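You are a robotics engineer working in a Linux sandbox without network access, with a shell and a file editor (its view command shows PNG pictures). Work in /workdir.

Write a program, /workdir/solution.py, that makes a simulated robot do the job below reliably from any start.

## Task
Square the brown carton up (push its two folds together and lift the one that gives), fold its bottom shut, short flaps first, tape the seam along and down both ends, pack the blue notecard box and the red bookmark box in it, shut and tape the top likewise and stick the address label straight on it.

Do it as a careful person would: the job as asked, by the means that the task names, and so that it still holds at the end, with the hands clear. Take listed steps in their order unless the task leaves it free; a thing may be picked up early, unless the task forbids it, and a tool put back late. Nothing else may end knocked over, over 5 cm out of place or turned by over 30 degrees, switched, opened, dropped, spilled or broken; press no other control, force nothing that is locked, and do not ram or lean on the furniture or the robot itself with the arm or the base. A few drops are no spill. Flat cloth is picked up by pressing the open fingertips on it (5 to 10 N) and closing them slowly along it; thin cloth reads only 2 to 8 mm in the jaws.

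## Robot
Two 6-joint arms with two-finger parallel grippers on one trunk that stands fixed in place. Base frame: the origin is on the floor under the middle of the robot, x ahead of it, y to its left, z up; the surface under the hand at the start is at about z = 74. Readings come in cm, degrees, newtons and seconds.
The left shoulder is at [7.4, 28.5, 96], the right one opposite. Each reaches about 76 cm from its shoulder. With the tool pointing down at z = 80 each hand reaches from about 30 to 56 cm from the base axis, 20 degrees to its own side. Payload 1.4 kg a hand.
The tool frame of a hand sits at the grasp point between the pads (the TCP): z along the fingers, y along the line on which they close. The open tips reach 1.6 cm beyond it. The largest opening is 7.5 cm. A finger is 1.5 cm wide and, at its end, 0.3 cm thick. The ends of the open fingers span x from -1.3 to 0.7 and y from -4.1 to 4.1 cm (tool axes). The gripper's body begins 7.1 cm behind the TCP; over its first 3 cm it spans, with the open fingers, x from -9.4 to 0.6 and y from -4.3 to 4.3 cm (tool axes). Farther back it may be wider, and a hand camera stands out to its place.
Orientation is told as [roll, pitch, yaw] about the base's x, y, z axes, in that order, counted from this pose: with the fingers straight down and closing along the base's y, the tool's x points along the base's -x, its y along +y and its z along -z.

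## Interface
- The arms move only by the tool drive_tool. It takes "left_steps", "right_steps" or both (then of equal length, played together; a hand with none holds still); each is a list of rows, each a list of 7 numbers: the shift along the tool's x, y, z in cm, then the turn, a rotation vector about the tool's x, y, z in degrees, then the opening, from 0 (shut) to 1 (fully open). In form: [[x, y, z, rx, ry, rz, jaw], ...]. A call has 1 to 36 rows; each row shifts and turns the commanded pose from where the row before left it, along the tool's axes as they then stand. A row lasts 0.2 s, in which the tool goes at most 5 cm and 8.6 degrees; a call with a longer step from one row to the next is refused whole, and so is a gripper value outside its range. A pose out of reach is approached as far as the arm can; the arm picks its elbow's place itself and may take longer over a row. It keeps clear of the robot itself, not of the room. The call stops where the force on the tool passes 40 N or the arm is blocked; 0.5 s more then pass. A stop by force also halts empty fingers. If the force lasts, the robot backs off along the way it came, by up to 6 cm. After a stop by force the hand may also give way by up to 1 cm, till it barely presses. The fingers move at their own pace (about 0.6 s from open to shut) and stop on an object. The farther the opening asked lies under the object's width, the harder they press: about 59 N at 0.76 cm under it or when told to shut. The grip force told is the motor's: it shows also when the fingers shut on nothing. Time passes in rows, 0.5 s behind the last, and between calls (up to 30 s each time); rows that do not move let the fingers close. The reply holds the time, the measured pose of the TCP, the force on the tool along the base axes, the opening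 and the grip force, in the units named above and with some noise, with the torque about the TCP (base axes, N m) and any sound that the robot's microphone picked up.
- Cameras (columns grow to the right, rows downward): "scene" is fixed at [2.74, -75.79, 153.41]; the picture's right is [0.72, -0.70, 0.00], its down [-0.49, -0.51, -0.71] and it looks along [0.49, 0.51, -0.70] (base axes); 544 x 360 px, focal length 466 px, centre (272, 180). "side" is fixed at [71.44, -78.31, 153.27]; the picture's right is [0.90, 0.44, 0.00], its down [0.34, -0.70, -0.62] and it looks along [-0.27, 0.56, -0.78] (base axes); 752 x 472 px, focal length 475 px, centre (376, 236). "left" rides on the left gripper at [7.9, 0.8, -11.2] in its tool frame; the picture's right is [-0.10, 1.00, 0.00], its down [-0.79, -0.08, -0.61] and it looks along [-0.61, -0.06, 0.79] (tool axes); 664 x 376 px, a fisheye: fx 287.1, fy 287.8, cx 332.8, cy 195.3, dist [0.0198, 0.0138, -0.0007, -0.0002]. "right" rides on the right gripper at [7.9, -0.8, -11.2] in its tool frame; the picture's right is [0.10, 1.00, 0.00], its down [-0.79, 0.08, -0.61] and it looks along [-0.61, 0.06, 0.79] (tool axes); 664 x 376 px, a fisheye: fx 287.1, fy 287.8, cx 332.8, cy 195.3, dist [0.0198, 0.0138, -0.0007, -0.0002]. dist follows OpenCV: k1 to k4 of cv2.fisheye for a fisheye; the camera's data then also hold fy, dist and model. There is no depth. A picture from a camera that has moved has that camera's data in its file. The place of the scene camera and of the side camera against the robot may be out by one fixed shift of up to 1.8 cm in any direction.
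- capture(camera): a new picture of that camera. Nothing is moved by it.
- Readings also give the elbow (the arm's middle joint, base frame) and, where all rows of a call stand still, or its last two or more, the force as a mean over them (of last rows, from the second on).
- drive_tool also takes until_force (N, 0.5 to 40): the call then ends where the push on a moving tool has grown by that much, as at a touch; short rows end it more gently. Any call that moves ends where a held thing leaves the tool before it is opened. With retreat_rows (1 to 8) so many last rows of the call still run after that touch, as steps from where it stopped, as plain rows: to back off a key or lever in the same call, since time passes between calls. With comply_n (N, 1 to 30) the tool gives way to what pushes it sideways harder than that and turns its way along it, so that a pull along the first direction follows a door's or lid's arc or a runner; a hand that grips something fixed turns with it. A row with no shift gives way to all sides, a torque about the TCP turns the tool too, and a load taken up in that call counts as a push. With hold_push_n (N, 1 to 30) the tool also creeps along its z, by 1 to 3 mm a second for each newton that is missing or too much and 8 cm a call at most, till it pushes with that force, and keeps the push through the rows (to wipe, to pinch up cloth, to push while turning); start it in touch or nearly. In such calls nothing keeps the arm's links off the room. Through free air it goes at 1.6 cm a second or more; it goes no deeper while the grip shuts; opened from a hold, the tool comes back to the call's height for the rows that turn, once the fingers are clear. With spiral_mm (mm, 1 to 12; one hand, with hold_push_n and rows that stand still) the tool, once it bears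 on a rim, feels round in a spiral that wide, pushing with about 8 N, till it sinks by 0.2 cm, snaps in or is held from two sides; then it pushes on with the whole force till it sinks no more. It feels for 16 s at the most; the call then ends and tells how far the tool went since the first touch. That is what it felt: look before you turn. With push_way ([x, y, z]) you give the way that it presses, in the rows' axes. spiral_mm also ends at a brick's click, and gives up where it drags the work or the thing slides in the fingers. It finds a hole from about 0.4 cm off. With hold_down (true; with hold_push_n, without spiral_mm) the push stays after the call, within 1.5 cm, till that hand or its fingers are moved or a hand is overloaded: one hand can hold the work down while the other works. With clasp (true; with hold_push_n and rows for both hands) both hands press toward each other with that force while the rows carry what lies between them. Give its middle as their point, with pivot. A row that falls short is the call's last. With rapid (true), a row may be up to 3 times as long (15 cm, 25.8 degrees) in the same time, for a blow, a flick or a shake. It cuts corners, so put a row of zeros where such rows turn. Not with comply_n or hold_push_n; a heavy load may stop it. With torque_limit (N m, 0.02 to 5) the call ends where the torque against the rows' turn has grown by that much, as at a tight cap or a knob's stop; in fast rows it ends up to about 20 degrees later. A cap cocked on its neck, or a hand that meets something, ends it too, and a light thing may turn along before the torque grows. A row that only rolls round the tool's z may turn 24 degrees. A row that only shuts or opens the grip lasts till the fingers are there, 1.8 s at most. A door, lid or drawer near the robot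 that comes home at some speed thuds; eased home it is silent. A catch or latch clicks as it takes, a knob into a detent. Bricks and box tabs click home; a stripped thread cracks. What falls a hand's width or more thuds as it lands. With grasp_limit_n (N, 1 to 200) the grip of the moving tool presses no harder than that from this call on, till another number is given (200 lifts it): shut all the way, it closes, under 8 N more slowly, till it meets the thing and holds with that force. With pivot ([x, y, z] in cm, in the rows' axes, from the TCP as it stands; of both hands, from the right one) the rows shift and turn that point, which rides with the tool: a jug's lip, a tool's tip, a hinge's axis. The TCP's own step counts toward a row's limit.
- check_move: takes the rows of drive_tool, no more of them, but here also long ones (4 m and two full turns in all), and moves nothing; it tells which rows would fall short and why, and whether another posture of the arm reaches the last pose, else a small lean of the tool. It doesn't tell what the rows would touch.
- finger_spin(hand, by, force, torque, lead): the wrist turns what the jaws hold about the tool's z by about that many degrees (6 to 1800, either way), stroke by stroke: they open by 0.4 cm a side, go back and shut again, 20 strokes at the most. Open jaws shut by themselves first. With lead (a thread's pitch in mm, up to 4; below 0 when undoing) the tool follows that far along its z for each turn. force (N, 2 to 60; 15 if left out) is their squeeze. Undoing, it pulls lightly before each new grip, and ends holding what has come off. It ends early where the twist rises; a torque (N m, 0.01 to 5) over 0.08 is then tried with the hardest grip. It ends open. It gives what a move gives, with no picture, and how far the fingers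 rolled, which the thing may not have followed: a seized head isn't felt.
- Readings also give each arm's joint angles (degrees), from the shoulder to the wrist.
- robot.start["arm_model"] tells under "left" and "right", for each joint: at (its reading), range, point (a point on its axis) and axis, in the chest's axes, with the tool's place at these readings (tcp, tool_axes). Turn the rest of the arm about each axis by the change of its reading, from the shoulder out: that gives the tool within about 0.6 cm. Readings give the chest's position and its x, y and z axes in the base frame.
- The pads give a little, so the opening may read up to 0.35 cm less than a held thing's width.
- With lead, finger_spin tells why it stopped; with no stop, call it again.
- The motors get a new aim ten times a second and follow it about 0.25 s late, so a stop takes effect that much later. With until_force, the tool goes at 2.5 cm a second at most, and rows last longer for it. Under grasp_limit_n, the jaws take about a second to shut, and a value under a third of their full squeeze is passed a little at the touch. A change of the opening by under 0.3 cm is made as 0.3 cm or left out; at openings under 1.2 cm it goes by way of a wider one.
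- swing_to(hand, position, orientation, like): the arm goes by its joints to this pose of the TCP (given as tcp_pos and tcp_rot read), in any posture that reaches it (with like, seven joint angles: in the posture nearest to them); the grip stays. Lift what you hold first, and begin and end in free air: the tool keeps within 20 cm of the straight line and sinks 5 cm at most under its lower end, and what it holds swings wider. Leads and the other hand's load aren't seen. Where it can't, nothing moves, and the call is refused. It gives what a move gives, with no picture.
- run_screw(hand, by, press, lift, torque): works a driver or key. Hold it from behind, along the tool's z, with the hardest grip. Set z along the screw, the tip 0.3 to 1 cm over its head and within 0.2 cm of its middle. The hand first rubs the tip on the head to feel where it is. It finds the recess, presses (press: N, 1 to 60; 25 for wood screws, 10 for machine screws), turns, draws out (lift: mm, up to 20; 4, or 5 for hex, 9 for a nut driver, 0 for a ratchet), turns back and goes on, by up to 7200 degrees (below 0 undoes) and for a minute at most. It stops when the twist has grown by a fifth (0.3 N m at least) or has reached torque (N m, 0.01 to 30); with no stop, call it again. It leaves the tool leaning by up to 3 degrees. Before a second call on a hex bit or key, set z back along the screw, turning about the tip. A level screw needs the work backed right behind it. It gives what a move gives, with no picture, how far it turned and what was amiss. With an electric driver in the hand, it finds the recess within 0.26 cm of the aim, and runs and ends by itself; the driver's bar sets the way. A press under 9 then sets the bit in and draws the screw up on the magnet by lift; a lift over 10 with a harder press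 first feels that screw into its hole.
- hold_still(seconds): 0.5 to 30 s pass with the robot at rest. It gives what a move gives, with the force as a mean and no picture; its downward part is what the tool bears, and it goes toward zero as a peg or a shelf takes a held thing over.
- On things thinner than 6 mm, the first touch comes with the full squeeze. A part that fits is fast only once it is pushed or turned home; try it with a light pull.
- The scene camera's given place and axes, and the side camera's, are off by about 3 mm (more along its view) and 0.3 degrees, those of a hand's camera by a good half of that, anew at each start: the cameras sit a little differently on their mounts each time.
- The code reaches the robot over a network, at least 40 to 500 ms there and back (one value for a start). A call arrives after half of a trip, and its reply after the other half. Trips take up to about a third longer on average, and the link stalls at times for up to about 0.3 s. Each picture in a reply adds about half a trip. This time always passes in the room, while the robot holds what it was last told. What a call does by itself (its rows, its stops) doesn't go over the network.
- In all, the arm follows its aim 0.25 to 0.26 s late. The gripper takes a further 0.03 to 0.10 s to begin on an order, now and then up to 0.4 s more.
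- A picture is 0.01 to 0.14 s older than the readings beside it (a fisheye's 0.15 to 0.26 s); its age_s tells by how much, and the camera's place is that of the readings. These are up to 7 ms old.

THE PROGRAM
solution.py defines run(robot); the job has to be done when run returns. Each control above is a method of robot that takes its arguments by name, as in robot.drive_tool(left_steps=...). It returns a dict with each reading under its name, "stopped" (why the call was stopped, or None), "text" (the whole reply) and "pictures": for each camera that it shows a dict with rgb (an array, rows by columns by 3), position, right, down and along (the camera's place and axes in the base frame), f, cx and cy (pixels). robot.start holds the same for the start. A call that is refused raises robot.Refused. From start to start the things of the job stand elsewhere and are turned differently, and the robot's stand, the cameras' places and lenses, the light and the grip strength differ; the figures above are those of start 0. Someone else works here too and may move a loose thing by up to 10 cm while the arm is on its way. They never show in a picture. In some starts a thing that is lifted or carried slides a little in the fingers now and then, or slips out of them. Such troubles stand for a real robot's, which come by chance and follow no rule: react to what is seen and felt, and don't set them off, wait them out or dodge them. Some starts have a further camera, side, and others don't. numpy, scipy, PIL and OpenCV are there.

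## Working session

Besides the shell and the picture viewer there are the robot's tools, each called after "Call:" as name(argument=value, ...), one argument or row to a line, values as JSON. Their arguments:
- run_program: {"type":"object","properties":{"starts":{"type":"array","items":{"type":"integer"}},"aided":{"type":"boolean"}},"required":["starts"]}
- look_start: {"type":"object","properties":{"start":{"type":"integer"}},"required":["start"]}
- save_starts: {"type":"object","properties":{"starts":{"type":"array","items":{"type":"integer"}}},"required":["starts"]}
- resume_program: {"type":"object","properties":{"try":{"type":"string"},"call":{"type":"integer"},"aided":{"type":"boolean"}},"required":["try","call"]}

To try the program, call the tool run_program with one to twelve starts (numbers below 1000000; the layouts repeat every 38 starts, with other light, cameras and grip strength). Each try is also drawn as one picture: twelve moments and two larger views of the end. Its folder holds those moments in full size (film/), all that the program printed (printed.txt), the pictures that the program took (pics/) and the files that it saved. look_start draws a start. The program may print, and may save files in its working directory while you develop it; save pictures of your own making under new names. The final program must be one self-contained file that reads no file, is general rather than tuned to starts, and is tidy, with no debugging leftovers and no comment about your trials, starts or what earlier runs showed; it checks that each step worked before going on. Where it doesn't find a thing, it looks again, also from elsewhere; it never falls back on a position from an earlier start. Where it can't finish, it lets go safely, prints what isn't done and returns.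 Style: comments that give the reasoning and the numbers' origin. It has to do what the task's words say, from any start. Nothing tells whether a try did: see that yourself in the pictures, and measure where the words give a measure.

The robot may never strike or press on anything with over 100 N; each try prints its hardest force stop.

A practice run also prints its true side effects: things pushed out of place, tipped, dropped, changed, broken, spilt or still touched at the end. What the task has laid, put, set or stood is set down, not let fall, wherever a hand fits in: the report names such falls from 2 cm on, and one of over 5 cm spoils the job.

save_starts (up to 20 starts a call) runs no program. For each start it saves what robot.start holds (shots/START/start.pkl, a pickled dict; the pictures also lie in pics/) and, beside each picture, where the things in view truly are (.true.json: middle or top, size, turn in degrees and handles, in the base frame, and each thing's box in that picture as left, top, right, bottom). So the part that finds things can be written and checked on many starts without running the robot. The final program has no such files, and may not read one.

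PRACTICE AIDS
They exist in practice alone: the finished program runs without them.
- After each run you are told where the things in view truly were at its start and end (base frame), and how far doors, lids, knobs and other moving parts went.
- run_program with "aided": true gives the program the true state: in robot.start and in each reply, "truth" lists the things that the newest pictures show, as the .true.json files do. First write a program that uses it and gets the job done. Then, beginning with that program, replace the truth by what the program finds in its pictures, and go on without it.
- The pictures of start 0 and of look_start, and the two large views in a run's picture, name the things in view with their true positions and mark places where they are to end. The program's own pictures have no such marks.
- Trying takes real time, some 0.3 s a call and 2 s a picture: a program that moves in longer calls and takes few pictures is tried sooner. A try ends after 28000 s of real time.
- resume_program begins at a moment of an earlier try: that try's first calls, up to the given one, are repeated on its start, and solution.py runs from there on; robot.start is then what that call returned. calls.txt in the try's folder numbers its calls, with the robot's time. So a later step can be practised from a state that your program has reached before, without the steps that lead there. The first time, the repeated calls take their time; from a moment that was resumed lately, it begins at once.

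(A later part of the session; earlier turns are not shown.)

```bash
cd /workdir; cat src/90_job.py src/65_flaps.py; ls runs | tail -12; ls runs/097_start38
```

```text
# ---------------------------------------------------------------- the job

def free_hands(work):
    """After a mishap: put back what a hand still carries, let go of all else, and draw the hands back."""
    arms = work.arms
    for hand in HANDS:
        now, (thing, grip) = arms.measured(hand), work.carried.get(hand, (None, None))
        if thing and abs(arms.width(hand) - grip.width) < 0.7:
            now.jaw = 0
        else:
            if thing:
                fallen = grip.held(thing, now)
                work.note(laid(thing, *fallen.place[:2], fallen.yaw))
            work.unload(hand)
            now.jaw = min(1, now.jaw + 0.2) if arms.width(hand) > 0.1 else 0
            arms.move(options={"grasp_limit_n": 200}, **{hand: now})
        ways = (now.backed(back).shifted(up * Z) for back, up in ((5, 3), (0, 7), (5, 0), (2, 1), (0, 0)))
        arms.move(step=1.5, **{hand: next((aim for aim in ways if slack(arms.joints(hand, aim)) > 1), now)})
    for hand in sorted(HANDS, key=work.carried.__contains__):
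        if hand in work.carried:
            thing, grip = work.carried[hand]
            work.travel(thing.name, **{hand: grip.aim(thing).shifted(5 * Z)})
            put(work, hand, thing, seated(work, hand, thing, grip))
        work.rest(hand)


def recover(work):
    """Free the hands, and look for what they had carried."""
    carried = [(hand, thing.name) for hand, (thing, _) in work.carried.items()]
    free_hands(work)
    for hand, name in carried:
        # The carton is light and may have been knocked aside.
        work.inspect()
        work.look_for(hand, name)


def persist(work, step, *arguments, tries=5):
    """Each step goes by where things were last seen, so after a mishap it is simply taken again."""
    for done in range(tries):
        try:
            if done:
                recover(work)
            return step(work, *arguments)
        except Failed as failure:
            if done == tries - 1:
                raise
            print(f"Trying again: {failure}")


def attempt(work, action, *arguments):
    """For an action that is followed by a look at the carton, which shows what a mishap has left."""
    try:
        action(work, *arguments)
    except Failed as failure:
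        print(f"Looking again: {failure}")
        free_hands(work)


def square(work):
    for push in (17, 24):
        attempt(work, bring_flat)
        attempt(work, square_up, push)
        if work.inspect(corner=12, otherwise=[opened(work.carton, FLAT)]).corner > 65:
            return
    raise Failed("the carton does not stay open")


def closing_place(work, also, on_flaps):
    """A place for the standing carton at which it can be folded and taped."""
    def rate(carton):
        shut, gun = replace(carton, upper=SHUT), {"right": TAPING.load(GUN)}
        yield 2 * work.over_table(carton.box().corners()) + 2
        yield work.gap_round(carton, GUN.name)
        yield work.ease(shut, without=[GUN.name], loads=gun, right=rolling(carton, TAPING, TAPE_RUN))
        yield work.ease(shut, right=on_both_shorts(carton)) + 1
        yield from (short_style(work, hand, carton, carton)[1] for hand in HANDS)
        yield from (long_style(work, carton, hand)[1] + 0.5 * (hand == "right") for hand in HANDS)
        yield hold_for(work, carton)[1] - 0.7
        yield clasp_style(work, "left", [shut])[1] + 1.5 + 0.5 * (not on_flaps)
        yield from also(carton)

    spots = product(work.edge + np.arange(9, 30, 2), range(-26, -3, 2), (130, 124, 135))
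    return choose_place("close the carton", standing_carton((41 if on_flaps else 44, -17), 130, on_flaps), spots, rate)


def erect(work, place_for):
    lying = work.carton
    attempt(work, stand_up, place_for)
    check(work.inspect(corner=12, otherwise=[lying]).turn[2, 2] > 0.9, "the carton does not stand")


def close_shorts(work, on_flaps):
    found = work.carton
    goal = found if on_flaps else closing_place(work, lambda place: [work.passage(sliding(found, place))], False)
    attempt(work, fold_shorts, goal)
    # From above, a flap inside the carton shows its angle only to some 20 degrees.
    felt, seen = work.carton.upper, work.inspect(corner=8, flaps=(8, 8, 3, 3)).upper
    upper = np.where(np.abs(seen - felt) < (35, 35, 0, 0), felt, seen)
    check(work.note(replace(work.carton, upper=upper)).upper[:2].min() > 65, "the short flaps have not gone in")


def close_longs(work):
    fold_longs(work)
    check(work.inspect(flaps=(2, 2, 6, 6)).upper[2:].min() > 25, "a long flap has sprung back")


def tape(work):
    for strips in range(4):
        ready_gun(work)
        if work.carton.upper[NEAR] > 80:
            work.inspect()
            if max(gaps_in_tape(work)) < 0.15:
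                return
            # Without the tape the flaps may have risen again.
            work.note(replace(work.carton, upper=AJAR))
        check(strips < 3, "the tape does not stick")
        tape_seam(work)


STEPS = (("finding the things", survey),
         ("moving the tape gun aside", clear_gun),
         ("making room", clear_goods),
         ("squaring the carton up", square),
         ("standing it bottom up", erect, partial(closing_place, on_flaps=True)),
         ("folding the bottom's short flaps", close_shorts, True),
         ("folding the bottom's long flaps", close_longs),
         ("taping the bottom", tape),
         ("tipping the carton over", lay_down),
         ("standing it upright", erect, packing_place),
         *((f"packing the {good.name}", pack, good) for good in GOODS),
         ("folding the top's short flaps", close_shorts, False),
         ("folding the top's long flaps", close_longs),
         ("taping the top", tape),
         ("sticking the label on", stick_label),
         ("pressing the label down", press_label),
         ("putting the tape gun back", return_gun),
         ("checking the label", check_label))


def run(robot):
    work = Work(robot)
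    for done, (_, step, *arguments) in enumerate(STEPS):
        try:
            persist(work, step, *arguments)
        except Exception as failure:
            # Whatever it was, the hands still have to let go.
            print(f"Stopped: {failure}. Not done: {', '.join(what for what, *_ in STEPS[done:])}.")
            break
    try:
        free_hands(work)
    except (Failed, robot.Refused) as failure:
        print(f"The hands are not clear: {failure}.")


# ---------------------------------------------------------------- folding the flaps

# The flaps, with the carton's length pointing to the robot's left.
SHORT, NEAR, FAR = {"left": 0, "right": 1}, 2, 3


def on_flap(carton, k, turn, angle, force=0.0, jaw=0.35, radius=5.3):
    """The flap between the open fingers, the outer one's pad pushing it over."""
    hinge, inward = carton.hinge(k)
    pad = -np.sign(inward @ turn[:, 1]) * jaw * OPENING / 2 * Y
    onwards = inward * cos(angle) - Z * sin(angle)
    point = hinge + radius * (inward * sin(angle) + Z * cos(angle)) - 0.2 * onwards
    return replace(tips_at(point - turn @ pad, turn, jaw, force * onwards), contact=TIP + pad)


# Ways to hold a hand at a short flap: its tilt along the crease and, for reach, its lean inwards.
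AT_SHORTS = [(25, 0), (10, 0), (40, 0), (25, 10), (25, 20), (10, 20), (40, 20), (25, 30)]


def short_turn(carton, hand, style, angle=0):
    """The jaws close across the flap. Deep in the carton the fingers lean, to keep off its rim."""
    inward = carton.hinge(SHORT[hand])[1]
    lean = turned(cross(inward, Z) * np.interp(angle, (0, 100), (style[1], 20)))
    return lean @ pointing(heading(inward) + (90 if hand == "left" else -90), style[0])


def on_short(carton, hand, style, angle, force=0.0):
    # Half folded, the flap lies across the jaws, and would wedge between them unless they are wide.
    jaw = np.interp(angle, (8, 35, 70, 100), (0.35, 0.55, 0.55, 0.35))
    return on_flap(carton, SHORT[hand], short_turn(carton, hand, style, angle), angle, force, jaw)


def over_short(carton, hand, style, radius=5.2, jaw=0):
    """Astride the flap. Pinched, it bends out nearly into line with the fingers."""
    (hinge, inward), angle = carton.hinge(SHORT[hand]), carton.upper[SHORT[hand]] if jaw else -0.8 * style[1]
    return tips_at(hinge + radius * (inward * sin(angle) + Z * cos(angle)), short_turn(carton, hand, style), jaw)


def short_style(work, hand, found, goal):
    """The best way for that hand to take its short flap and fold it at the goal, and the room left."""
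    def rate(style):
        way = [on_short(goal, hand, style, angle) for angle in (0, 45, 90, 137)]
        way.append(way[0].shifted(4 * Z))
        taking = [over_short(replace(found, upper=np.zeros(4)), hand, style, radius, 0.7) for radius in (9, 5)]
        return min(work.ease(replace(goal, upper=SHUT), **{hand: way}),
                   work.ease(replace(found, upper=SHUT), **{hand: taking}) + 1)

    return roomiest(AT_SHORTS, rate)


def take_shorts(work, goal, styles):
    """Pinch both short flaps, and by them slide the carton to the goal and make it square."""
    arms, found = work.arms, work.carton

    def pinching(pose, *how):
        return {hand: over_short(pose, hand, styles[hand], *how) for hand in HANDS}

    work.travel(**pinching(found, 9, 0.7))
    arms.move(step=1.5, **pinching(found, 5.2, 0.7))
    # Leaning fingers would tip the light carton, unless the upright ones already hold it.
    for hand in sorted(HANDS, key=lambda hand: styles[hand][1]):
        arms.move(**{hand: pinching(found)[hand]})
        check(0.05 < arms.grip(hand, 0) < 1, "the fingers have missed a flap")
    way = together([pinching(replace(pose, corner=corner))
                    for pose, corner in zip(sliding(found, goal), np.linspace(found.corner, 90, 7))])
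    arms.move(step=1, turn=3, **{hand: [aim.shifted(0.3 * Z) for aim in aims] + aims[-1:] for hand, aims in way.items()})
    trailing = np.mean([arms.measured(hand).tip - arms.aim[hand].tip for hand in HANDS], axis=0)
    work.note(replace(found, place=goal.place + trailing * (1, 1, 0), turn=goal.turn, corner=90))


def fold_short(work, hand, style):
    """Fold that hand's short flap, while the other hand pinches another flap and takes up the push.

    A flap springs back by 55 degrees, so it has to be folded as far as it goes, to 137. It gives at
    about 5.5 N. The soft arm trails a stiffer flap, and the finger would then slide down to the
    crease, so the force is corrected every 20 degrees.
    """
    arms, carton, other, k = work.arms, work.carton, other_than(hand), SHORT[hand]
    anchor, held, (hinge, inward) = arms.aim[other], arms.measured(other).tip, carton.hinge(k)

    def push(*way):
        arms.move(step=1, **{hand: list(way), other: [replace(anchor, force=-aim.force * (1, 1, 0)) for aim in way]})

    force, reached = 5.5, carton.upper[k]
    if not arms.aim[hand].jaw:
        # Pinching jaws open under load, lest the tube spring out of square and block the flap.
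        push(replace(arms.aim[hand], force=force * inward))
    for angle in (angle for angle in (20, 40, 60, 80, 100, 120, 140) if angle > carton.upper[k] + 5):
        push(*(on_short(carton, hand, style, angle - before, force) for before in (12, 0)))
        tool, moved = arms.measured(hand), (arms.measured(other).tip - held) * (1, 1, 0)
        out = tool.place + tool.turn @ arms.aim[hand].contact - hinge - moved
        reached = np.degrees(np.arctan2(out @ inward, out[2]))
        if reached < angle - 35:
            break
        force += 0.08 * (angle - reached) + 1.5 * (angle == 120)
    work.note(replace(carton, upper=np.where(np.arange(4) == k, max(reached - 55, carton.upper[k]), carton.upper)))
    push(*(on_short(carton, hand, style, min(reached, angle)) for angle in (120, 90, 60)),
         over_short(replace(carton, upper=np.zeros(4)), hand, style, 9, 0.35))
    arms.grip(other, 0.6)
    arms.move(**{other: arms.aim[other].backed(5)})
    check(reached > 120, "a short flap does not go in")


def at_long_end(carton, hand, hold, angle, jaw=0):
    """A long flap, at that angle, between the fingers at the hand's own end of it."""
    (k, tilt, roll), away = hold, carton.yaw + 180 * (hand == "left")
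    hinge, inward = carton.hinge(k)
    swing = turned(cross(Z, inward) * angle)
    return tips_at(hinge - 7.8 * level(away) + swing @ (4.8 * Z), swing @ pointing(away, tilt, roll), jaw)


def hold_by_long(work, hand, passing):
    """Hold the carton by a long flap, clear of the other hand's way."""
    carton = work.carton

    def taking(hold):
        on = at_long_end(carton, hand, hold, carton.upper[hold[0]], 0.7)
        return [on.backed(3).shifted(2 * Z), on]

    off, on = taking(choose("hold the carton", product((FAR, NEAR), (15, 35, 65, 55, 75), (0, 180)), lambda hold: min(
        work.ease(replace(carton, upper=SHUT), **{hand: aim, other_than(hand): passing}) for aim in taking(hold))))
    work.travel(**{hand: off, other_than(hand): passing[0]})
    work.arms.move(step=1.5, **{hand: on})
    check(0.05 < work.arms.grip(hand, 0) < 1, "the fingers have missed a flap")


def fold_shorts(work, goal):
    """Fold the short flaps in, unless they are. The first one then keeps the tube square for the second."""
    if work.carton.upper[:2].max() < 20:
        styles = {hand: short_style(work, hand, work.carton, replace(goal, corner=90))[0] for hand in HANDS}
        take_shorts(work, goal, styles)
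        fold_short(work, "left", styles["left"])
    for hand in HANDS:
        carton, resting = work.carton, work.carton.upper[SHORT[hand]]
        if resting < 65:
            style = short_style(work, hand, carton, carton)[0]
            way = [on_short(carton, hand, style, angle) for angle in (resting - 10, 70, 137)]
            hold_by_long(work, other_than(hand), [way[0].shifted(5 * Z), *way])
            work.arms.move(step=1.5, **{hand: way[0]})
            fold_short(work, hand, style)


# Ways to hold the hands at the long flaps, each coming along the creases from its own end. The left
# one pinches its flap; the right one only pushes, so besides its tilt it may slant against the creases.
AT_LONGS = {"left": [(FAR, tilt, 0) for tilt in (65, 55, 75)],
            "right": list(product((-10, -20, -28), (35, 45, 25)))}
HALF_SHUT = 50
# Where the flaps come to rest once all four have been folded.
AJAR = vec(86, 86, 45, 45)


def long_turn(carton, style):
    return pointing(carton.yaw + style[0], style[1])


def top_of(carton):
    """The middle of the seam when the upper flaps are shut."""
    return carton.place + (CREASE[2] + CARD / 2) * Z


def bending_far(carton, style, angle, jaw=0):
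    """The far flap pinched at its left end and turned about its crease.

    The crease takes 50 N cm. With 9 N downwards along a line 5.5 cm inside it, the hand gives
    that moment, and the carton neither slides nor tips.
    """
    aim, (hinge, inward) = at_long_end(carton, "left", style, angle, jaw), carton.hinge(FAR)
    line = hinge + 7.8 * level(carton.yaw) + min(5.5, angle / 3) * inward
    return replace(aim, force=-9 * Z * (jaw == 0), contact=(line - aim.place) @ aim.turn)


def far_way(carton, style):
    """The left hand's aims: off its flap and astride it, bending it, drawing off."""
    d, angles = level(carton.yaw), np.linspace(carton.upper[FAR], HALF_SHUT, 7)
    on, last = bending_far(carton, style, angles[0], 0.7), bending_far(carton, style, HALF_SHUT, 0.3)
    bending = [bending_far(carton, style, angle) for angle in angles]
    return [on.shifted(3 * d + 3 * Z), on], bending, [last, last.shifted(5 * d)]


def on_both_shorts(carton):
    """Fully open, the fingers just span the gap between the two short flaps."""
    on = tips_at(top_of(carton) + 1.5 * level(carton.yaw + 90) - 0.9 * Z, pointing(carton.yaw - 90, 25), 1, -2 * Z)
    return [on.backed(10), on.backed(3), on]


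def on_both_longs(carton, style, along, angle, force):
    """One finger on each long flap, so that their sideways pushes cancel."""
    gap = (WIDTH - 2 * 5.4 * sin(angle) + CARD * cos(angle) + 1.5 * abs(sin(style[0]))) / abs(cos(style[0]))
    point = top_of(carton) + along * level(carton.yaw) + 5.4 * cos(angle) * Z
    return tips_at(point, long_turn(carton, style), min(1, gap / OPENING), -force * Z)


def shutting(carton, style, along):
    return [on_both_longs(carton, style, along, angle, 14) for angle in (HALF_SHUT, 60, 70, 80, 90)]


def near_way(carton, style):
    """The right hand's aims: over its flap and outside it, pushing it half shut, shutting both, drawing off.

    While one finger pushes, the hand is rolled so that the other passes over the far flap's edge.
    """
    d = level(carton.yaw)
    steps = ((-20, 0, 10, 18), (-20, 0, 6.5, 18), (0, 2, 6, 18), (10, 6, 6, 18), (20, 8, 6, 18), (35, 8.5, 5.8, 18),
             (HALF_SHUT, 8.5, 5.5, 12))
    way = [on_flap(carton, NEAR, turned(-roll * d) @ long_turn(carton, style), angle, force, 1, radius).shifted(2 * d)
           for angle, force, radius, roll in steps]
    leaving = [on_both_longs(carton, style, 2, angle, 0) for angle in (90, 60, 40)] + [way[0].shifted(3 * Z)]
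    return way[:2], way[2:], shutting(carton, style, 2 + 3 * sin(style[0])), leaving


def chain(*parts):
    return [aim for part in parts for aim in (part if isinstance(part, list) else [part])]


def long_style(work, carton, hand):
    way = far_way if hand == "left" else near_way
    return roomiest(AT_LONGS[hand], lambda style: work.ease(replace(carton, upper=SHUT), **{hand: chain(*way(carton, style))}))


def fold_longs(work):
    """Fold the long flaps down once; they then stay about half shut.

    The short flaps stand some 10 degrees proud, and a long flap would wedge on their edges. So
    they are held down until the far flap lies on them.
    """
    arms, carton = work.arms, work.carton
    left, right = (long_style(work, carton, hand)[0] for hand in HANDS)
    (taking, bending, leaving), (over, pushing, pressing, rising) = far_way(carton, left), near_way(carton, right)
    holding = on_both_shorts(carton)
    work.travel(left=taking[0], right=holding[0])
    arms.move(step=1.5, left=taking[1])
    check(0.05 < arms.grip("left", 0) < 1, "the fingers have missed a flap")
    arms.move(step=1.5, right=holding)
    arms.move(step=1, turn=3, left=bending)
    arms.move(right=[holding[0], *over])
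    # The left hand takes up the right one's push, or the carton would slide and tip.
    for aim in pushing:
        arms.move(step=1, right=aim, left=replace(bending[-1], force=bending[-1].force - aim.force * (1, 1, 0)))
    arms.move(step=1, right=replace(pressing[0], force=-10 * Z), left=replace(bending[-1], force=np.zeros(3)))
    for hand, way in (("left", leaving), ("right", pressing)):
        for aim in way:
            arms.move(step=1, **{hand: aim})
    arms.move(step=1, right=rising)
    work.note(replace(carton, upper=AJAR))
094_start32
094_start8
095_start29
096_start29
097_start38
097_start41
097_start45
097_start46
097_start50
097_start51
097_start55
097_start67
calls.txt
film.png
log.txt
printed.txt
solution.py
states.pkl
views
```

```bash
cd /workdir; cat src/50_carry.py src/70_tape.py
```

```text
# ---------------------------------------------------------------- picking and placing

@dataclass
class Grip:
    """The TCP's pose in a thing's own frame, with the jaws' opening before and width after."""
    place: np.ndarray
    turn: np.ndarray
    opening: float
    width: float

    def aim(self, thing, jaw=0, force=(0, 0, 0), contact=(0, 0, 0)):
        return Aim(thing.place + thing.turn @ self.place, thing.turn @ self.turn, jaw, vec(force),
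                   (vec(contact) - self.place) @ self.turn)

    def held(self, thing, tool):
        turn = tool.turn @ self.turn.T
        return replace(thing, place=tool.place - turn @ self.place, turn=turn)

    def showing(self, thing, tool):
        """The same grip, with the thing where it is seen to be."""
        return replace(self, place=(tool.place - thing.place) @ thing.turn, turn=thing.turn.T @ tool.turn)

    def load(self, thing):
        if thing.name == GUN.name:
            weight, centre, balls = GUN_WEIGHT, vec(3.25, 0, 0), GUN_BALLS
        else:
            x, y, radius = thing.size / 2 - (1, 1, 0)
            weight, centre, balls = 0.6, np.zeros(3), vec(list(product((-x, x), (-y, 0, y), [0], [radius])))
        return Load(weight, (centre - self.place) @ self.turn,
                    np.c_[(balls[:, :3] - self.place) @ self.turn, balls[:, 3]])


def handle_grip(camera_side, tilt, back=6, lean=0):
    """Across the gun's handle, the fingers tilting towards the roll and leaning about the handle."""
    turn = turned(X * lean) @ axes(vec(sin(tilt), 0, -cos(tilt)), camera_side * X)
    return Grip(vec(-back, -1.7, -0.2), turn, *((0.8, 3.5) if abs(lean) == 90 else (0.7, 2.2)))


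TAPING = handle_grip(1, 15)
# Upright and close to the roll is best; the other grips are for a gun that lies far off or has fallen.
FETCHING = [handle_grip(side, tilt, back, lean) for lean, back, tilt, side
            in product((0, 90, -90, 180, 20, -20, 35, -35), (6, 10), (20, -15, 45, -45), (-1, 1))]
GUN_WEIGHT = 4.3
GUN_BALLS = vec([(x, -1.7, 0, 1.8) for x in (-13.7, -10.7, -7.7, -4.7)]
                + [(3.75 + 3 * cos(a), 0.85 + 3 * sin(a), z, 2.4) for a in range(0, 360, 60) for z in (-0.8, 0.8)]
                + [(13.3, -4.1, -1, 2.2), (13.3, -4.1, 1, 2.2), (10.3, -3.6, 0, 2.5), (-1.7, -2.6, 0, 2.5)])


def box_grips(thing, tilts=(0, 15, 30, 45)):
    """From above across the width, the fingertips 1.6 cm down its sides."""
    width, _, height = thing.size
    return [Grip(Z * height / 2, pointing(towards, tilt), (width + 1.9) / OPENING, width)
            for tilt in tilts for towards in (90, -90)]


def ease_of_grip(work, hand, thing, grip):
    aim = grip.aim(thing, grip.opening)
    balls, way = hand_balls(grip.opening), {hand: [aim, aim.lifted(9)]}
    if (aim.place[2] + balls[:, :3] @ aim.turn[2] - balls[:, 3]).min() < TABLE - 0.6:
        return -9
    # Fingers may pass close by a neighbour; 1.5 cm more keeps that from ruling the choice.
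    room = work.ease(thing, **way) + 1.5
    return room if room < NO_ROOM else min(room, work.ease(*{**work.things, thing.name: thing}.values(), **way))


def pick(work, hand, name, plan):
    """Grip the thing as plan(thing) says. Returns the grip, with the thing not yet lifted."""
    arms = work.arms
    for _ in range(3):
        thing = work.things[name]
        grip = plan(thing)
        over = grip.aim(thing, grip.opening).lifted(9)
        # Held as for taping, the camera would be past the roll, which it has to see.
        work.travel(**{hand: over.shifted(5 * thing.turn[:, 0] * (grip is TAPING))})
        found = work.find(thing, work.picture(hand, *work.eyes.fixed))
        if alike(found, thing, 2, 12) and alike(arms.aim[hand], over, 6, 5):
            break
    else:
        raise Failed(f"the {name} does not stay where it was seen")
    aim = grip.aim(found, grip.opening)
    arms.move(**{hand: aim.lifted(5)})
    arms.move(step=1.5, **{hand: aim})
    # Someone may have moved the thing while the hand came down. The hand now hides most of it.
    there = work.fit(found, work.picture(hand, *work.eyes.fixed), spread=(0.5, 0.5, 2), share=0.03)
    check(there and np.linalg.norm(there.place - found.place) < 1.2, f"the {name} has been moved")
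    # The small boxes are light card: 14 N carries them and leaves them whole.
    width = arms.grip(hand, 0, grasp_limit_n=200 if name == GUN.name else 14)
    check(abs(width - grip.width) < 0.7, f"the {hand} hand has missed the {name}")
    work.homes.setdefault(name, found)
    work.carried[hand], arms.load[hand] = (found, grip), grip.load(found)
    return grip


def seated(work, hand, thing, grip):
    """The grip as the cameras now show it: a thing may have slid or turned between the pads."""
    arms = work.arms
    arms.load[hand] = replace(arms.load[hand], balls=Load().balls)
    views, tool = work.picture(*HANDS, *work.eyes.fixed), arms.measured(hand)

    def slid(change):
        return grip.held(thing, Aim(tool.place + tool.turn @ (change * (1, 0, 1)), tool.turn @ turned(change * Y)))

    # The arm hides most of it. By chance alone a slide gains up to 60 points in such pictures, a turn 150.
    sights = work.sights(grip.held(thing, tool), views)
    fits = [(grip.held(thing, tool), 0)]
    fits += [(best_fit(sights, slid, vec(0.5, turn, 0.5)), chance) for turn, chance in ((0, 60), (4, 150))]
    grip = grip.showing(max(fits, key=lambda fit: score(sights, fit[0]) - fit[1])[0], tool)
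    arms.load[hand] = grip.load(thing)
    return grip


def put(work, hand, thing, grip, opening=None):
    """Lower the thing from above its place and let go."""
    arms = work.arms
    arms.move(step=1, **{hand: grip.aim(thing).shifted(-0.1 * Z)})
    check(abs(arms.width(hand) - grip.width) < 0.7, f"the {thing.name} is no longer in the {hand} hand")
    work.unload(hand)
    arms.move(**{hand: grip.aim(thing)})
    arms.grip(hand, opening or grip.opening, grasp_limit_n=200)
    arms.move(step=1.5, **{hand: arms.aim[hand].lifted(9)})
    work.note(thing)


# How high things are carried: just over the boxes.
LOW = 4


def skimming(work, hand, thing, grip, first, last):
    """Aims that take the held thing from one aim to another with its lowest point just over the table."""
    ends = [grip.held(thing, aim).place for aim in (first, last)]
    balls, way = grip.load(thing).balls, []
    # Turning joint by joint keeps the wrist within its range.
    turns = Posture(work.arms.mount[hand], np.linspace(*(work.arms.joints(hand, aim) for aim in (first, last)), 16)).turn
    for place, turn in zip(np.linspace(*ends, 16), turns):
        place = place + turn @ grip.turn.T @ grip.place
        way.append(Aim(vec(*place[:2], TABLE + LOW - (balls[:, :3] @ turn[2] - balls[:, 3]).min()), turn, 0))
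    return way + [way[-1].towards(last, k) for k in (0.5, 1)]


def carry(work, hand, name, way):
    """Go that way if it is free, and gently: what slips out then falls least far, and stays where it falls."""
    q = work.arms.joints(hand, way[1:])
    if slack(q).min() > 2 and work.arms.clearance(hand, q, work.boxes(name)).min() > 0.5:
        work.arms.move(step=2.2, turn=5.5, **{hand: way})
    else:
        work.travel(name, **{hand: way[-1]})


def shift(work, hand, name, places, grips):
    """Take the thing to the first of the places that suits, and return that place."""
    def plan(thing):
        nonlocal goal
        usable = [(grip, room) for grip in grips if (room := ease_of_grip(work, hand, thing, grip)) > NO_ROOM]
        # Pads that close askew to a thing's faces may twist it, so such grips come last.
        pairs = sorted(product(places, usable), key=lambda c: np.abs(c[1][0].turn[:, 1]).max() < 0.99)
        goal, (grip, _) = choose(f"move the {name}", pairs,
                                 lambda c: min(c[1][1], ease_of_grip(work, hand, c[0], c[1][0])), ample=1.5)
        return grip

    goal = None
    grip = pick(work, hand, name, plan)
    thing = work.things[name]
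    work.arms.move(step=1, **{hand: grip.aim(thing).shifted(LOW * Z)})
    carry(work, hand, name, skimming(work, hand, thing, grip, grip.aim(thing), grip.aim(goal).shifted(LOW * Z)))
    put(work, hand, goal, grip)
    return goal


def gun_places(work, yaws):
    """Free places for the gun to the right of the work."""
    places = (laid(GUN, work.edge + x, y, yaw) for yaw, y, x in product(yaws, range(-61, -42, 3), (15, 12, 18, 21)))
    return [place for place in places if work.gap_round(place, "carton") > 2]


def tilted(gun, edge, angle):
    """The lying gun tilted onto that edge of it, which is given as a direction in its own frame."""
    turn = gun.turn @ turned(cross(Z, edge) * angle)
    return replace(gun, turn=turn, place=vec(*gun.place[:2], TABLE - (GUN_BALLS[:, :3] @ turn[2] - GUN_BALLS[:, 3]).min()))


def gun_stages(work):
    """Postures in which the gun can be let go of on its way, each with the one that it then rests in.

    To be turned over it is stood on its roll and roller in between. Held by its faces it cannot be
    laid quite flat, and settles by itself as the fingers leave.
    """
    flats = [place for yaw in range(0, 360, 30) for place in gun_places(work, [yaw])[2::8]]
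    stable = flats + [tilted(flat, *how) for how in ((level(39.5), 90), (Y, 180)) for flat in flats]
    return [*zip(stable, stable),
            *((tilted(flat, edge, angle), flat) for angle, edge in product((25, 45), (Y, -Y)) for flat in flats)]


def next_places(work, goals, room):
    """Of the places that one grip can take the gun to, those from which the fewest more lead to a goal."""
    def grips_at(gun):
        reached = slack(work.arms.joints("right", [grip.aim(gun) for grip in FETCHING])) > 0
        return {k for k in np.flatnonzero(reached) if ease_of_grip(work, "right", gun, FETCHING[k]) > room}

    now, places, stages = grips_at(work.things[GUN.name]), goals, None
    while now and places:
        arriving = set().union(*map(grips_at, places))
        if arriving & now:
            return places
        stages = [(stage, grips_at(resting)) for stage, resting in gun_stages(work)] if stages is None else stages
        places = [stage for stage, leaving in stages if leaving & arriving]
        stages = [(stage, leaving) for stage, leaving in stages if not leaving & arriving]
    return []


def bring_gun(work, goals):
    """Bring the gun from however it lies to one of the goals, in stages where one grip will not do."""
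    for _ in range(6):
        if any(alike(work.things[GUN.name], goal, 2, 6) for goal in goals):
            return
        places = next_places(work, goals[:12], 0.7) or next_places(work, goals[:12], NO_ROOM)
        if shift(work, "right", GUN.name, places, FETCHING).turn[2, 2] < 0.99:
            work.look_for("right", GUN.name)
    raise Failed("the tape gun cannot be turned the right way")


def ready_places(work):
    """The wrist can roll far enough to take the gun for taping only if it lies turned to the left."""
    places = sorted(gun_places(work, (30, 38, 46)), key=lambda place: place.place[1])
    return [place for place in places if ease_of_grip(work, "right", place, TAPING) > 2.5]


def ready_gun(work):
    bring_gun(work, ready_places(work))


def clear_gun(work):
    """Lay the gun ready now if that takes it out of the way."""
    if any(place.place[1] < work.things[GUN.name].place[1] for place in ready_places(work)):
        ready_gun(work)


def return_gun(work):
    bring_gun(work, [work.homes[GUN.name]])


def box_grip(work, thing, tilts=(0,)):
    return roomiest(box_grips(thing, tilts), partial(ease_of_grip, work, "left", thing))


def make_handy(work, name):
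    """Move a box, where needed, to the left of the work and within reach of the upright left hand.

    One that the left hand can hardly take is first brought nearer by the right one.
    """
    def handiness(box):
        yield box.box().corners()[:, 1].min() - 9
        yield box_grip(work, box)[1]

    def rate(place):
        yield work.over_table(place.box().corners()) + 0.5
        yield work.gap_round(place) - 1
        yield from handiness(place) if hand == "left" else [box_grip(work, place, (0, 15, 30))[1]]
        yield roomiest(grips, partial(ease_of_grip, work, hand, place))[1] + 0.5

    rooms = [roomiest(box_grips(work.things[name]), partial(ease_of_grip, work, hand, work.things[name]))[1]
             for hand in HANDS]
    for hand in ("left",) if rooms[0] > min(1, rooms[1]) else ("right", "left"):
        thing = work.things[name]
        grips = [grip for grip in box_grips(thing) if ease_of_grip(work, hand, thing, grip) > 0]
        if (now := least(handiness(thing))) > 2:
            return
        spots = product(work.edge + np.arange(6, 26, 3), range(-8, 40, 3), thing.yaw + np.arange(-135, 181, 45))
        place, room = best_place(thing, spots, rate)
        if room > max(now + 0.8, 0):
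            shift(work, hand, name, [place], grips)
    check(box_grip(work, work.things[name])[1] > NO_ROOM, f"there is no room to take the {name}")


def clear_goods(work):
    # The one farther left goes first, as it may be in the other's way.
    for name in sorted((good.name for good in GOODS), key=lambda name: -work.things[name].place[1]):
        make_handy(work, name)


# ---------------------------------------------------------------- taping

# In the gun's frame: the roller that presses the tape on.
ROLLER, ROLLER_RADIUS = vec(14.25, -5.15, 0), 1.1
# From the carton's middle to the roller's, when it runs on an end wall.
ON_WALL = (LENGTH + CARD) / 2 + ROLLER_RADIUS


def gun_on(carton, along, up, lean):
    """The gun with its roller so far along and above the seam's middle, its handle leaning ahead."""
    d = level(carton.yaw)
    nose, back = -Z * cos(lean) - d * sin(lean), Z * sin(lean) - d * cos(lean)
    turn = np.c_[nose, back, cross(nose, back)]
    return replace(GUN, place=top_of(carton) + along * d + up * Z - turn @ ROLLER, turn=turn)


def rolling(carton, grip, steps):
    """Aims for steps of: along, up, lean, push along, push down."""
    return [grip.aim(gun_on(carton, along, up, lean), 0, ahead * level(carton.yaw) - down * Z, ROLLER)
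            for along, up, lean, ahead, down in steps]


AT_THE_WALL = (-ON_WALL, -5, -35)
UP_THE_WALL = ((*AT_THE_WALL, 4, 0), (-ON_WALL, -2.2, -30, 4, 0))
ONTO_THE_TOP = ((-ON_WALL, -1.5, -25, 2, 0), (-ON_WALL, 1.3, -15, 0, -1), (-9.6, 1.3, -5, 0, 0), (-9.6, 1.1, 0, 0, 7),
                (-4, 1.1, 10, 1, 7))
ALONG_THE_TOP = ((2, 1.1, 25, 1, 8), (8, 1.1, 42, 1, 8), (9.4, 1.1, 46, 0, 7))
DOWN_THE_WALL = ((9.4, 1.1, 48, 0, 1), (12.2, 1.1, 48, 0.5, 0), (12.2, -2.4, 48, 0, 1), (ON_WALL, -2.4, 48, -5, 2),
                 (ON_WALL, -4, 48, -5, 2), (ON_WALL, -5.5, 48, -5, 2))
CUTTING = ((ON_WALL, -5.5, 40, -5, 0), (ON_WALL, -5.5, 32, -5, 0), (13.5, -5.5, 25, -3, 0), (16, -4, 25, 0, 0))
# A free length of 10 cm tears off at the blade.
TEARING = ((15, 7, 25, 0, 0),)
BEFORE_THE_WALL = (-16, -5, -35, 0, 0)
# Back over the carton, not past it: beside it the table may end.
GOING_BACK = ((15, 4, 25, 0, 0), (8, 4, 25, 0, 0), (0, 4, 15, 0, 0), (-9, 4, -5, 0, 0), (-15, 3, -20, 0, 0),
              (-16, -1, -30, 0, 0), BEFORE_THE_WALL)
TAPE_RUN = UP_THE_WALL + ONTO_THE_TOP + ALONG_THE_TOP + DOWN_THE_WALL + CUTTING + TEARING + GOING_BACK


def steadying(carton, hold, force=0.0):
    """The shut left fingers on the far flap, clear of the tape, against the gun's push on the last wall."""
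    along, towards, tilt, roll = hold
    return tips_at(top_of(carton) + carton.turn @ vec(along, -5.3, 0.1), pointing(towards, tilt, roll), 0, -force * Z)


HOLDS = list(product((5, 2, -2), (-105, -90), (72, 60), (-80, -45, 0)))
HOLDING_FORCE = 13
ACROSS_SEAM = (180, 50)


def hold_for(work, carton):
    """The best way for the left hand to steady the carton while the gun passes, and the room left."""
    arms, load = work.arms, TAPING.load(GUN)
    way = rolling(carton, TAPING, ALONG_THE_TOP + DOWN_THE_WALL + CUTTING + GOING_BACK)
    gun_arm = arms.commanded_balls("right", way, load)

    def rate(hold):
        steady = steadying(carton, hold, HOLDING_FORCE)
        yield work.ease(replace(carton, upper=SHUT), without=[GUN.name], loads={"right": load}, right=way, left=steady)
        # The robot lets the right fingers come no nearer than 5.2 cm to the left elbow.
        yield gap_between(arms.commanded_balls("left", [steady]), gun_arm).min() - 5.2

    return roomiest(HOLDS, rate, 2.7)


def roll_on(work, grip, steps, holding):
    """Take the gun through the steps while the left hand takes up its push. Returns what was heard."""
    arms, d = work.arms, level(work.carton.yaw)
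    arms.heard = ""
    # One call a step: the arms then catch up with their aims, and the roller cuts no corners.
    for aim in rolling(work.carton, grip, steps):
        arms.move(step=1, turn=4, right=aim, left=replace(holding, force=holding.force - 0.5 * (aim.force @ d) * d))
    return arms.heard


def follow_wall(work, grip):
    """The push may have slid the carton along; the roller shows where its wall now is."""
    carton, gun = work.carton, grip.held(GUN, work.arms.measured("right"))
    d = level(carton.yaw)
    work.note(replace(carton, place=carton.place + ((gun.place + gun.turn @ ROLLER - carton.place) @ d + ON_WALL) * d))


def lay_tape(work, grip, pressing, hold):
    """Lay one strip from end wall to end wall. Tape that sticks and unwinds is heard to rip."""
    arms = work.arms
    for push in (5, 7):
        heard = roll_on(work, grip, [(*AT_THE_WALL, force, 0) for force in (1, push)], pressing)
        follow_wall(work, grip)
        if "rip" in heard:
            break
    roll_on(work, grip, UP_THE_WALL, pressing)
    follow_wall(work, grip)
    roll_on(work, grip, ONTO_THE_TOP, pressing)
    # From here on the tape holds the flaps down, and the left hand makes way for the gun.
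    arms.move(left=[replace(pressing, force=np.zeros(3)), pressing.backed(6)])
    beside, steady = steadying(work.carton, hold), steadying(work.carton, hold, HOLDING_FORCE)
    work.travel(GUN.name, left=beside.shifted(4 * Z))
    arms.move(step=1, left=[beside, steady])
    if "snap" not in roll_on(work, grip, ALONG_THE_TOP + DOWN_THE_WALL + CUTTING, steady):
        roll_on(work, grip, TEARING, steady)
    back = rolling(work.carton, grip, GOING_BACK)
    arms.move(right=back, left=[beside] + [beside.backed(3).shifted(2 * Z)] * (len(back) - 1))


def tape_seam(work):
    arms, hold = work.arms, hold_for(work, work.carton)[0]
    open_on, pressing = on_both_longs(work.carton, ACROSS_SEAM, 4, 35, 0), shutting(work.carton, ACROSS_SEAM, 4)
    work.travel(left=open_on.shifted(5 * Z))
    arms.move(step=1, left=[open_on, *pressing])
    work.note(replace(work.carton, upper=SHUT))
    grip = pick(work, "right", GUN.name, lambda gun: TAPING)
    parked, (ready,) = work.things[GUN.name], rolling(work.carton, grip, [BEFORE_THE_WALL])
    arms.move(step=1, right=grip.aim(parked).shifted(LOW * Z))
    carry(work, "right", GUN.name, skimming(work, "right", GUN, grip, grip.aim(parked), ready))
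    grip = seated(work, "right", GUN, grip)
    lay_tape(work, grip, pressing[-1], hold)
    carry(work, "right", GUN.name, skimming(work, "right", GUN, grip, grip.aim(parked), arms.aim["right"])[::-1])
    put(work, "right", parked, seated(work, "right", GUN, grip))


def bare_share(views, middle, way, steps):
    """The share of those steps along a face's middle line at which there is seen to be no tape.

    Against the card beside it, the tape is redder by 0.25 and yellower by 0.6 in log colour; where it
    glares it is pinker by 0.15 instead. Overexposed pixels tell nothing.
    """
    across = np.arange(-6, 6.1, 0.25)
    points = middle + steps[:, None, None] * way[0] + across[:, None] * cross(*way)
    votes = np.zeros(len(steps))
    for view in views:
        colours, free = view.sample(points)
        hues, sides = -np.diff(tint_and_light(colours)[0], axis=-1), free & (np.abs(across) > 4)
        sharpness = (unit(view.place - middle) @ way[1] - 0.25) * view.focal[0] / np.linalg.norm(view.place - middle)
        if sharpness > 0 and sides.sum() > 10:
            redder, yellower = np.moveaxis(hues - np.median(hues[sides], axis=0), -1, 0)
            taped = (redder > 0.08) | (yellower > 0.25) | (redder - yellower > 0.09)
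            vote = np.where(taped, 1, -1.0 * (colours.max(axis=-1) < 245))
            votes += sharpness * (vote * free)[:, np.abs(across) < 0.8].sum(axis=1)
    return (votes < 0).mean()


def gaps_in_tape(work):
    """The shares that lack tape: of the seam, and of the first 4 cm down each end wall."""
    carton, top, d = work.carton, top_of(work.carton), level(work.carton.yaw)
    ends = [(top + out * (LENGTH + CARD) / 2, out) for out in (d, -d)]
    views = [view for hand, (edge, out) in zip(HANDS, ends) for view in work.look_at(hand, edge, 20, (45, 60), out)]
    views += work.picture(*work.eyes.fixed)
    return [bare_share(views, top, (d, Z), np.arange(-10, 10, 0.25)),
            *(bare_share(views, edge, (-Z, out), np.arange(1.2, 4, 0.2)) for edge, out in ends)]
```

```bash
cd /workdir; cat src/80_label.py; ./lg 97:38 | tail -50; ls runs/097_start38/views | wc -l
```

```text
# ---------------------------------------------------------------- the label

# The label sticks 2.3 cm out of its feeder; the fingertips take this much of that.
BITE = 1.4
# Ways to pinch it: how steeply the fingers come down, their slant in its plane, and the roll.
AT_LABEL = list(product((35, 45), (-25, 0, -50, -70, 25), (90, -90)))
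# As the leaflet shows it: the label's middle lies this far from the seam, on the near flap.
BESIDE_SEAM = 3.5


def label_from(end, towards, pitch):
    """The label with its held end at a point, running towards a heading and dipping by the pitch."""
    turn = turned(Z * (towards - 90)) @ turned(-X * pitch)
    return replace(LABEL, place=end + turn[:, 1] * LABEL.size[1] / 2, turn=turn)


def held_end(label):
    return label.place - label.turn[:, 1] * LABEL.size[1] / 2


def label_grip(style):
    turn = pointing(90 + style[1], 90, style[2])
    return Grip((BITE - LABEL.size[1] / 2) * Y - turn @ TIP, turn, 0.4, 0)


def peeling(label, style):
    """Aims for: before the label and astride it; pinching it and peeling it up off the feeder.

    Its first 3.2 cm bend up into line with the fingers, so the hand rises as they shut.
    """
    grip, pitch, towards = label_grip(style), style[0], wrap(label.yaw + 90, 180)
    end = label.place - LABEL.size[1] / 2 * level(towards)
    steps = ((BITE * sin(pitch), 0), (3.2 * sin(pitch), 3.2 - 3.2 * cos(pitch)), (4, 0.8), (7, 2), (12, 2))
    astride, *lifted = (grip.aim(label_from(end + up * Z + ahead * level(towards), towards, pitch))
                        for up, ahead in steps)
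    astride.jaw = grip.opening
    return [astride.shifted(-4 * level(towards + style[1])), astride], lifted


def sticking(carton, grip, up, jaw=0):
    """The label's held end that far over its place."""
    end = top_of(carton) + carton.turn @ vec(LABEL.size[1] / 2, BESIDE_SEAM, up)
    return grip.aim(label_from(end, carton.yaw + 180, 35), jaw)


def dabbing(carton, slant, along, across=0.0, force=0.0, up=0.0):
    """The right fingertips, 3 cm apart, on the label."""
    point = top_of(carton) + carton.turn @ vec(along, BESIDE_SEAM + across, up)
    return tips_at(point, pointing(carton.yaw + slant, 30), 0.4, -force * Z)


def label_style(work):
    """The best ways for the left hand to take the label and the right one to press it on, and the room left."""
    carton, label = work.carton, work.things[LABEL.name]

    def rate(choice):
        style, slant = choice
        yield work.ease(work.things[FEEDER.name], label, left=chain(*peeling(label, style)))
        yield work.ease(carton, left=[sticking(carton, label_grip(style), up) for up in (12, 2)],
                        right=dabbing(carton, slant, -3))

    return roomiest(product(AT_LABEL, (-20, -40)), rate)


def label_in_hand(work, grip):
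    """The grip as the cameras show it. The label may have turned between the pads, and it droops a little."""
    tool = work.arms.measured("left")
    held = grip.held(LABEL, tool)

    def bent(change):
        turn = held.turn @ turned(Z * change[2]) @ turned(-X * (6 + change[3]))
        return replace(held, place=held_end(held) + held.turn @ (*change[:2], 0) + turn[:, 1] * LABEL.size[1] / 2, turn=turn)

    views = work.look_at("right", held.place, 25, facing=held.turn[:, 2]) + work.picture(*work.eyes.fixed)
    found = work.fit(held, views, bent, (0.4, 0.4, 3, 4))
    check(found, "the label is not in the left hand")
    turn = axes(held.turn[:, 2], found.turn[:, 0])
    return grip.showing(replace(held, place=held_end(found) + turn[:, 1] * LABEL.size[1] / 2, turn=turn), tool)


def within_reach(work, grip):
    """The grip, allowing for a little twist of the label where the wrist would else be at its limit."""
    def twisted(angle):
        turn = turned(Y * angle)
        return replace(grip, place=turn @ grip.place, turn=turn @ grip.turn)

    return choose("bring the label down", map(twisted, (0, 3, -3, 6, -6, 10, -10)),
                  lambda one: slack(work.arms.joints("left", [sticking(work.carton, one, up) for up in (3, 2)])).min() - 1,
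                  ample=3)


def stick_label(work):
    arms = work.arms
    label = work.things[LABEL.name]
    work.note(feeder_under(work.find(label, work.look_at("left", label.place, 25) + work.picture(*work.eyes.fixed))))
    if label_style(work)[1] < 0.8:
        slide(work, "take the label", product(work.edge + np.arange(8, 28, 3), range(-34, -8, 4), (128, 115, 100)),
              lambda carton: [label_style(work.supposing(carton))[1]])
    carton, ((style, slant), room) = work.carton, label_style(work)
    check(room > NO_ROOM, "there is no room to take the label")
    (before, astride), (pinched, *lifted) = peeling(work.things[LABEL.name], style)
    work.rest("right")
    work.travel(left=before)
    arms.move(step=1, left=astride)
    arms.move(step=0.4, left=pinched)
    arms.move(step=1, left=lifted)
    # It hangs 7 cm below the fingers and its glue must touch nothing on the way.
    grip = label_grip(style)
    arms.load["left"] = replace(grip.load(LABEL), weight=0)
    carry(work, "left", LABEL.name, [lifted[-1].towards(sticking(carton, grip, 14), k) for k in np.linspace(0, 1, 12)])
    arms.load["left"] = Load()
    grip = within_reach(work, label_in_hand(work, grip))
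    # The far end lands first and is pressed on; the held end then slides off the lower finger.
    arms.move(step=1, left=sticking(carton, grip, 3))
    work.travel(LABEL.name, right=dabbing(carton, slant, -3, up=5))
    arms.move(step=1, right=[dabbing(carton, slant, -3, force=force) for force in (0, 6)])
    arms.move(step=1, left=sticking(carton, grip, 2))
    arms.grip("left", 0.25)
    arms.move(step=1, left=sticking(carton, grip, 3.2, 0.25).shifted(4 * level(carton.yaw)))
    del work.things[LABEL.name]


def press_label(work):
    """The pads grip so well that a wipe would drag the carton along, so the label is dabbed down."""
    arms, carton, spots = work.arms, work.carton, np.linspace(-3.8, 3.8, 6)
    work.rest("left")
    arms.move(step=1, right=replace(arms.aim["right"], force=np.zeros(3)).shifted(3 * Z))
    slant = choose("press the label on", (-20, -40, -60, -80),
                   lambda slant: work.ease(carton, right=[dabbing(carton, slant, along) for along in spots]))
    work.travel(right=dabbing(carton, slant, spots[0], up=3))
    for along in spots:
        arms.move(step=1, right=[dabbing(carton, slant, along, up=1.5), dabbing(carton, slant, along, force=6)])
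        arms.move(step=1, right=dabbing(carton, slant, along, up=1.5))
    arms.move(right=dabbing(carton, slant, spots[-1], up=6))


def check_label(work):
    carton = work.inspect()
    wanted = label_from(top_of(carton) + carton.turn @ vec(LABEL.size[1] / 2, BESIDE_SEAM, 0), carton.yaw + 180, 0)
    found = work.fit(wanted, work.look_at("right", wanted.place, 22) + work.picture(*work.eyes.fixed))
    check(found and alike(found, wanted, 2, 5), "the label is not seen to lie straight on the carton")
--- 097_start38
offset [0.2 0 0]
 =0@56 =1@56
Trying again: the blue notecard box has been moved
 =2@114
 #136 SHORT left hand out of reach, approached as far as the arm can row 17 (row 17: the arm would meet the robot's body; short by 0.5 cm and 0 degrees)
 #137 SHORT left hand out of reach, approached as far as the arm can row 1 (row 1: the arm would meet the robot's body; short by 0.7 cm and 0 degrees)
 #164 seen [32.9 -20.2 81.2] hd87 c77 [0 0 0 0] m0.97 | [32.6 -20.2 81.5] hd87 sh78
 =3@164
 #176 seen [38.3 -25.0 80.8] hd94 c67 [0 0 0 0] m0.98 | [38.3 -25.2 81.0] hd94 sh66
 #194 seen [37.3 -16.8 86.2] hd140 c110 [0 0 0 0] m0.98 | [37.3 -17.0 86.1] hd140 sh70 B:-1,0,0,-7 T:-1,0,1,0
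 =4@194
 #237 seen [36.3 -17.0 86.2] hd138 c93 [80 89 -2 -2] m0.97 | [36.3 -17.1 86.1] hd138 sh87 B:80,96,-1,-0 T:-1,0,-0,1
 =5@237
Trying again: the right hand cannot reach [ 31 -23 106]
Trying again: the fingers have missed a flap
Trying again: the fingers have missed a flap
Not done 6 folding the bottom's long flaps: the fingers have missed a flap #287
> label [-2.4 -20.2 -4.6] turn79.0 tilt0 z[81.4, 81.6]
45
```

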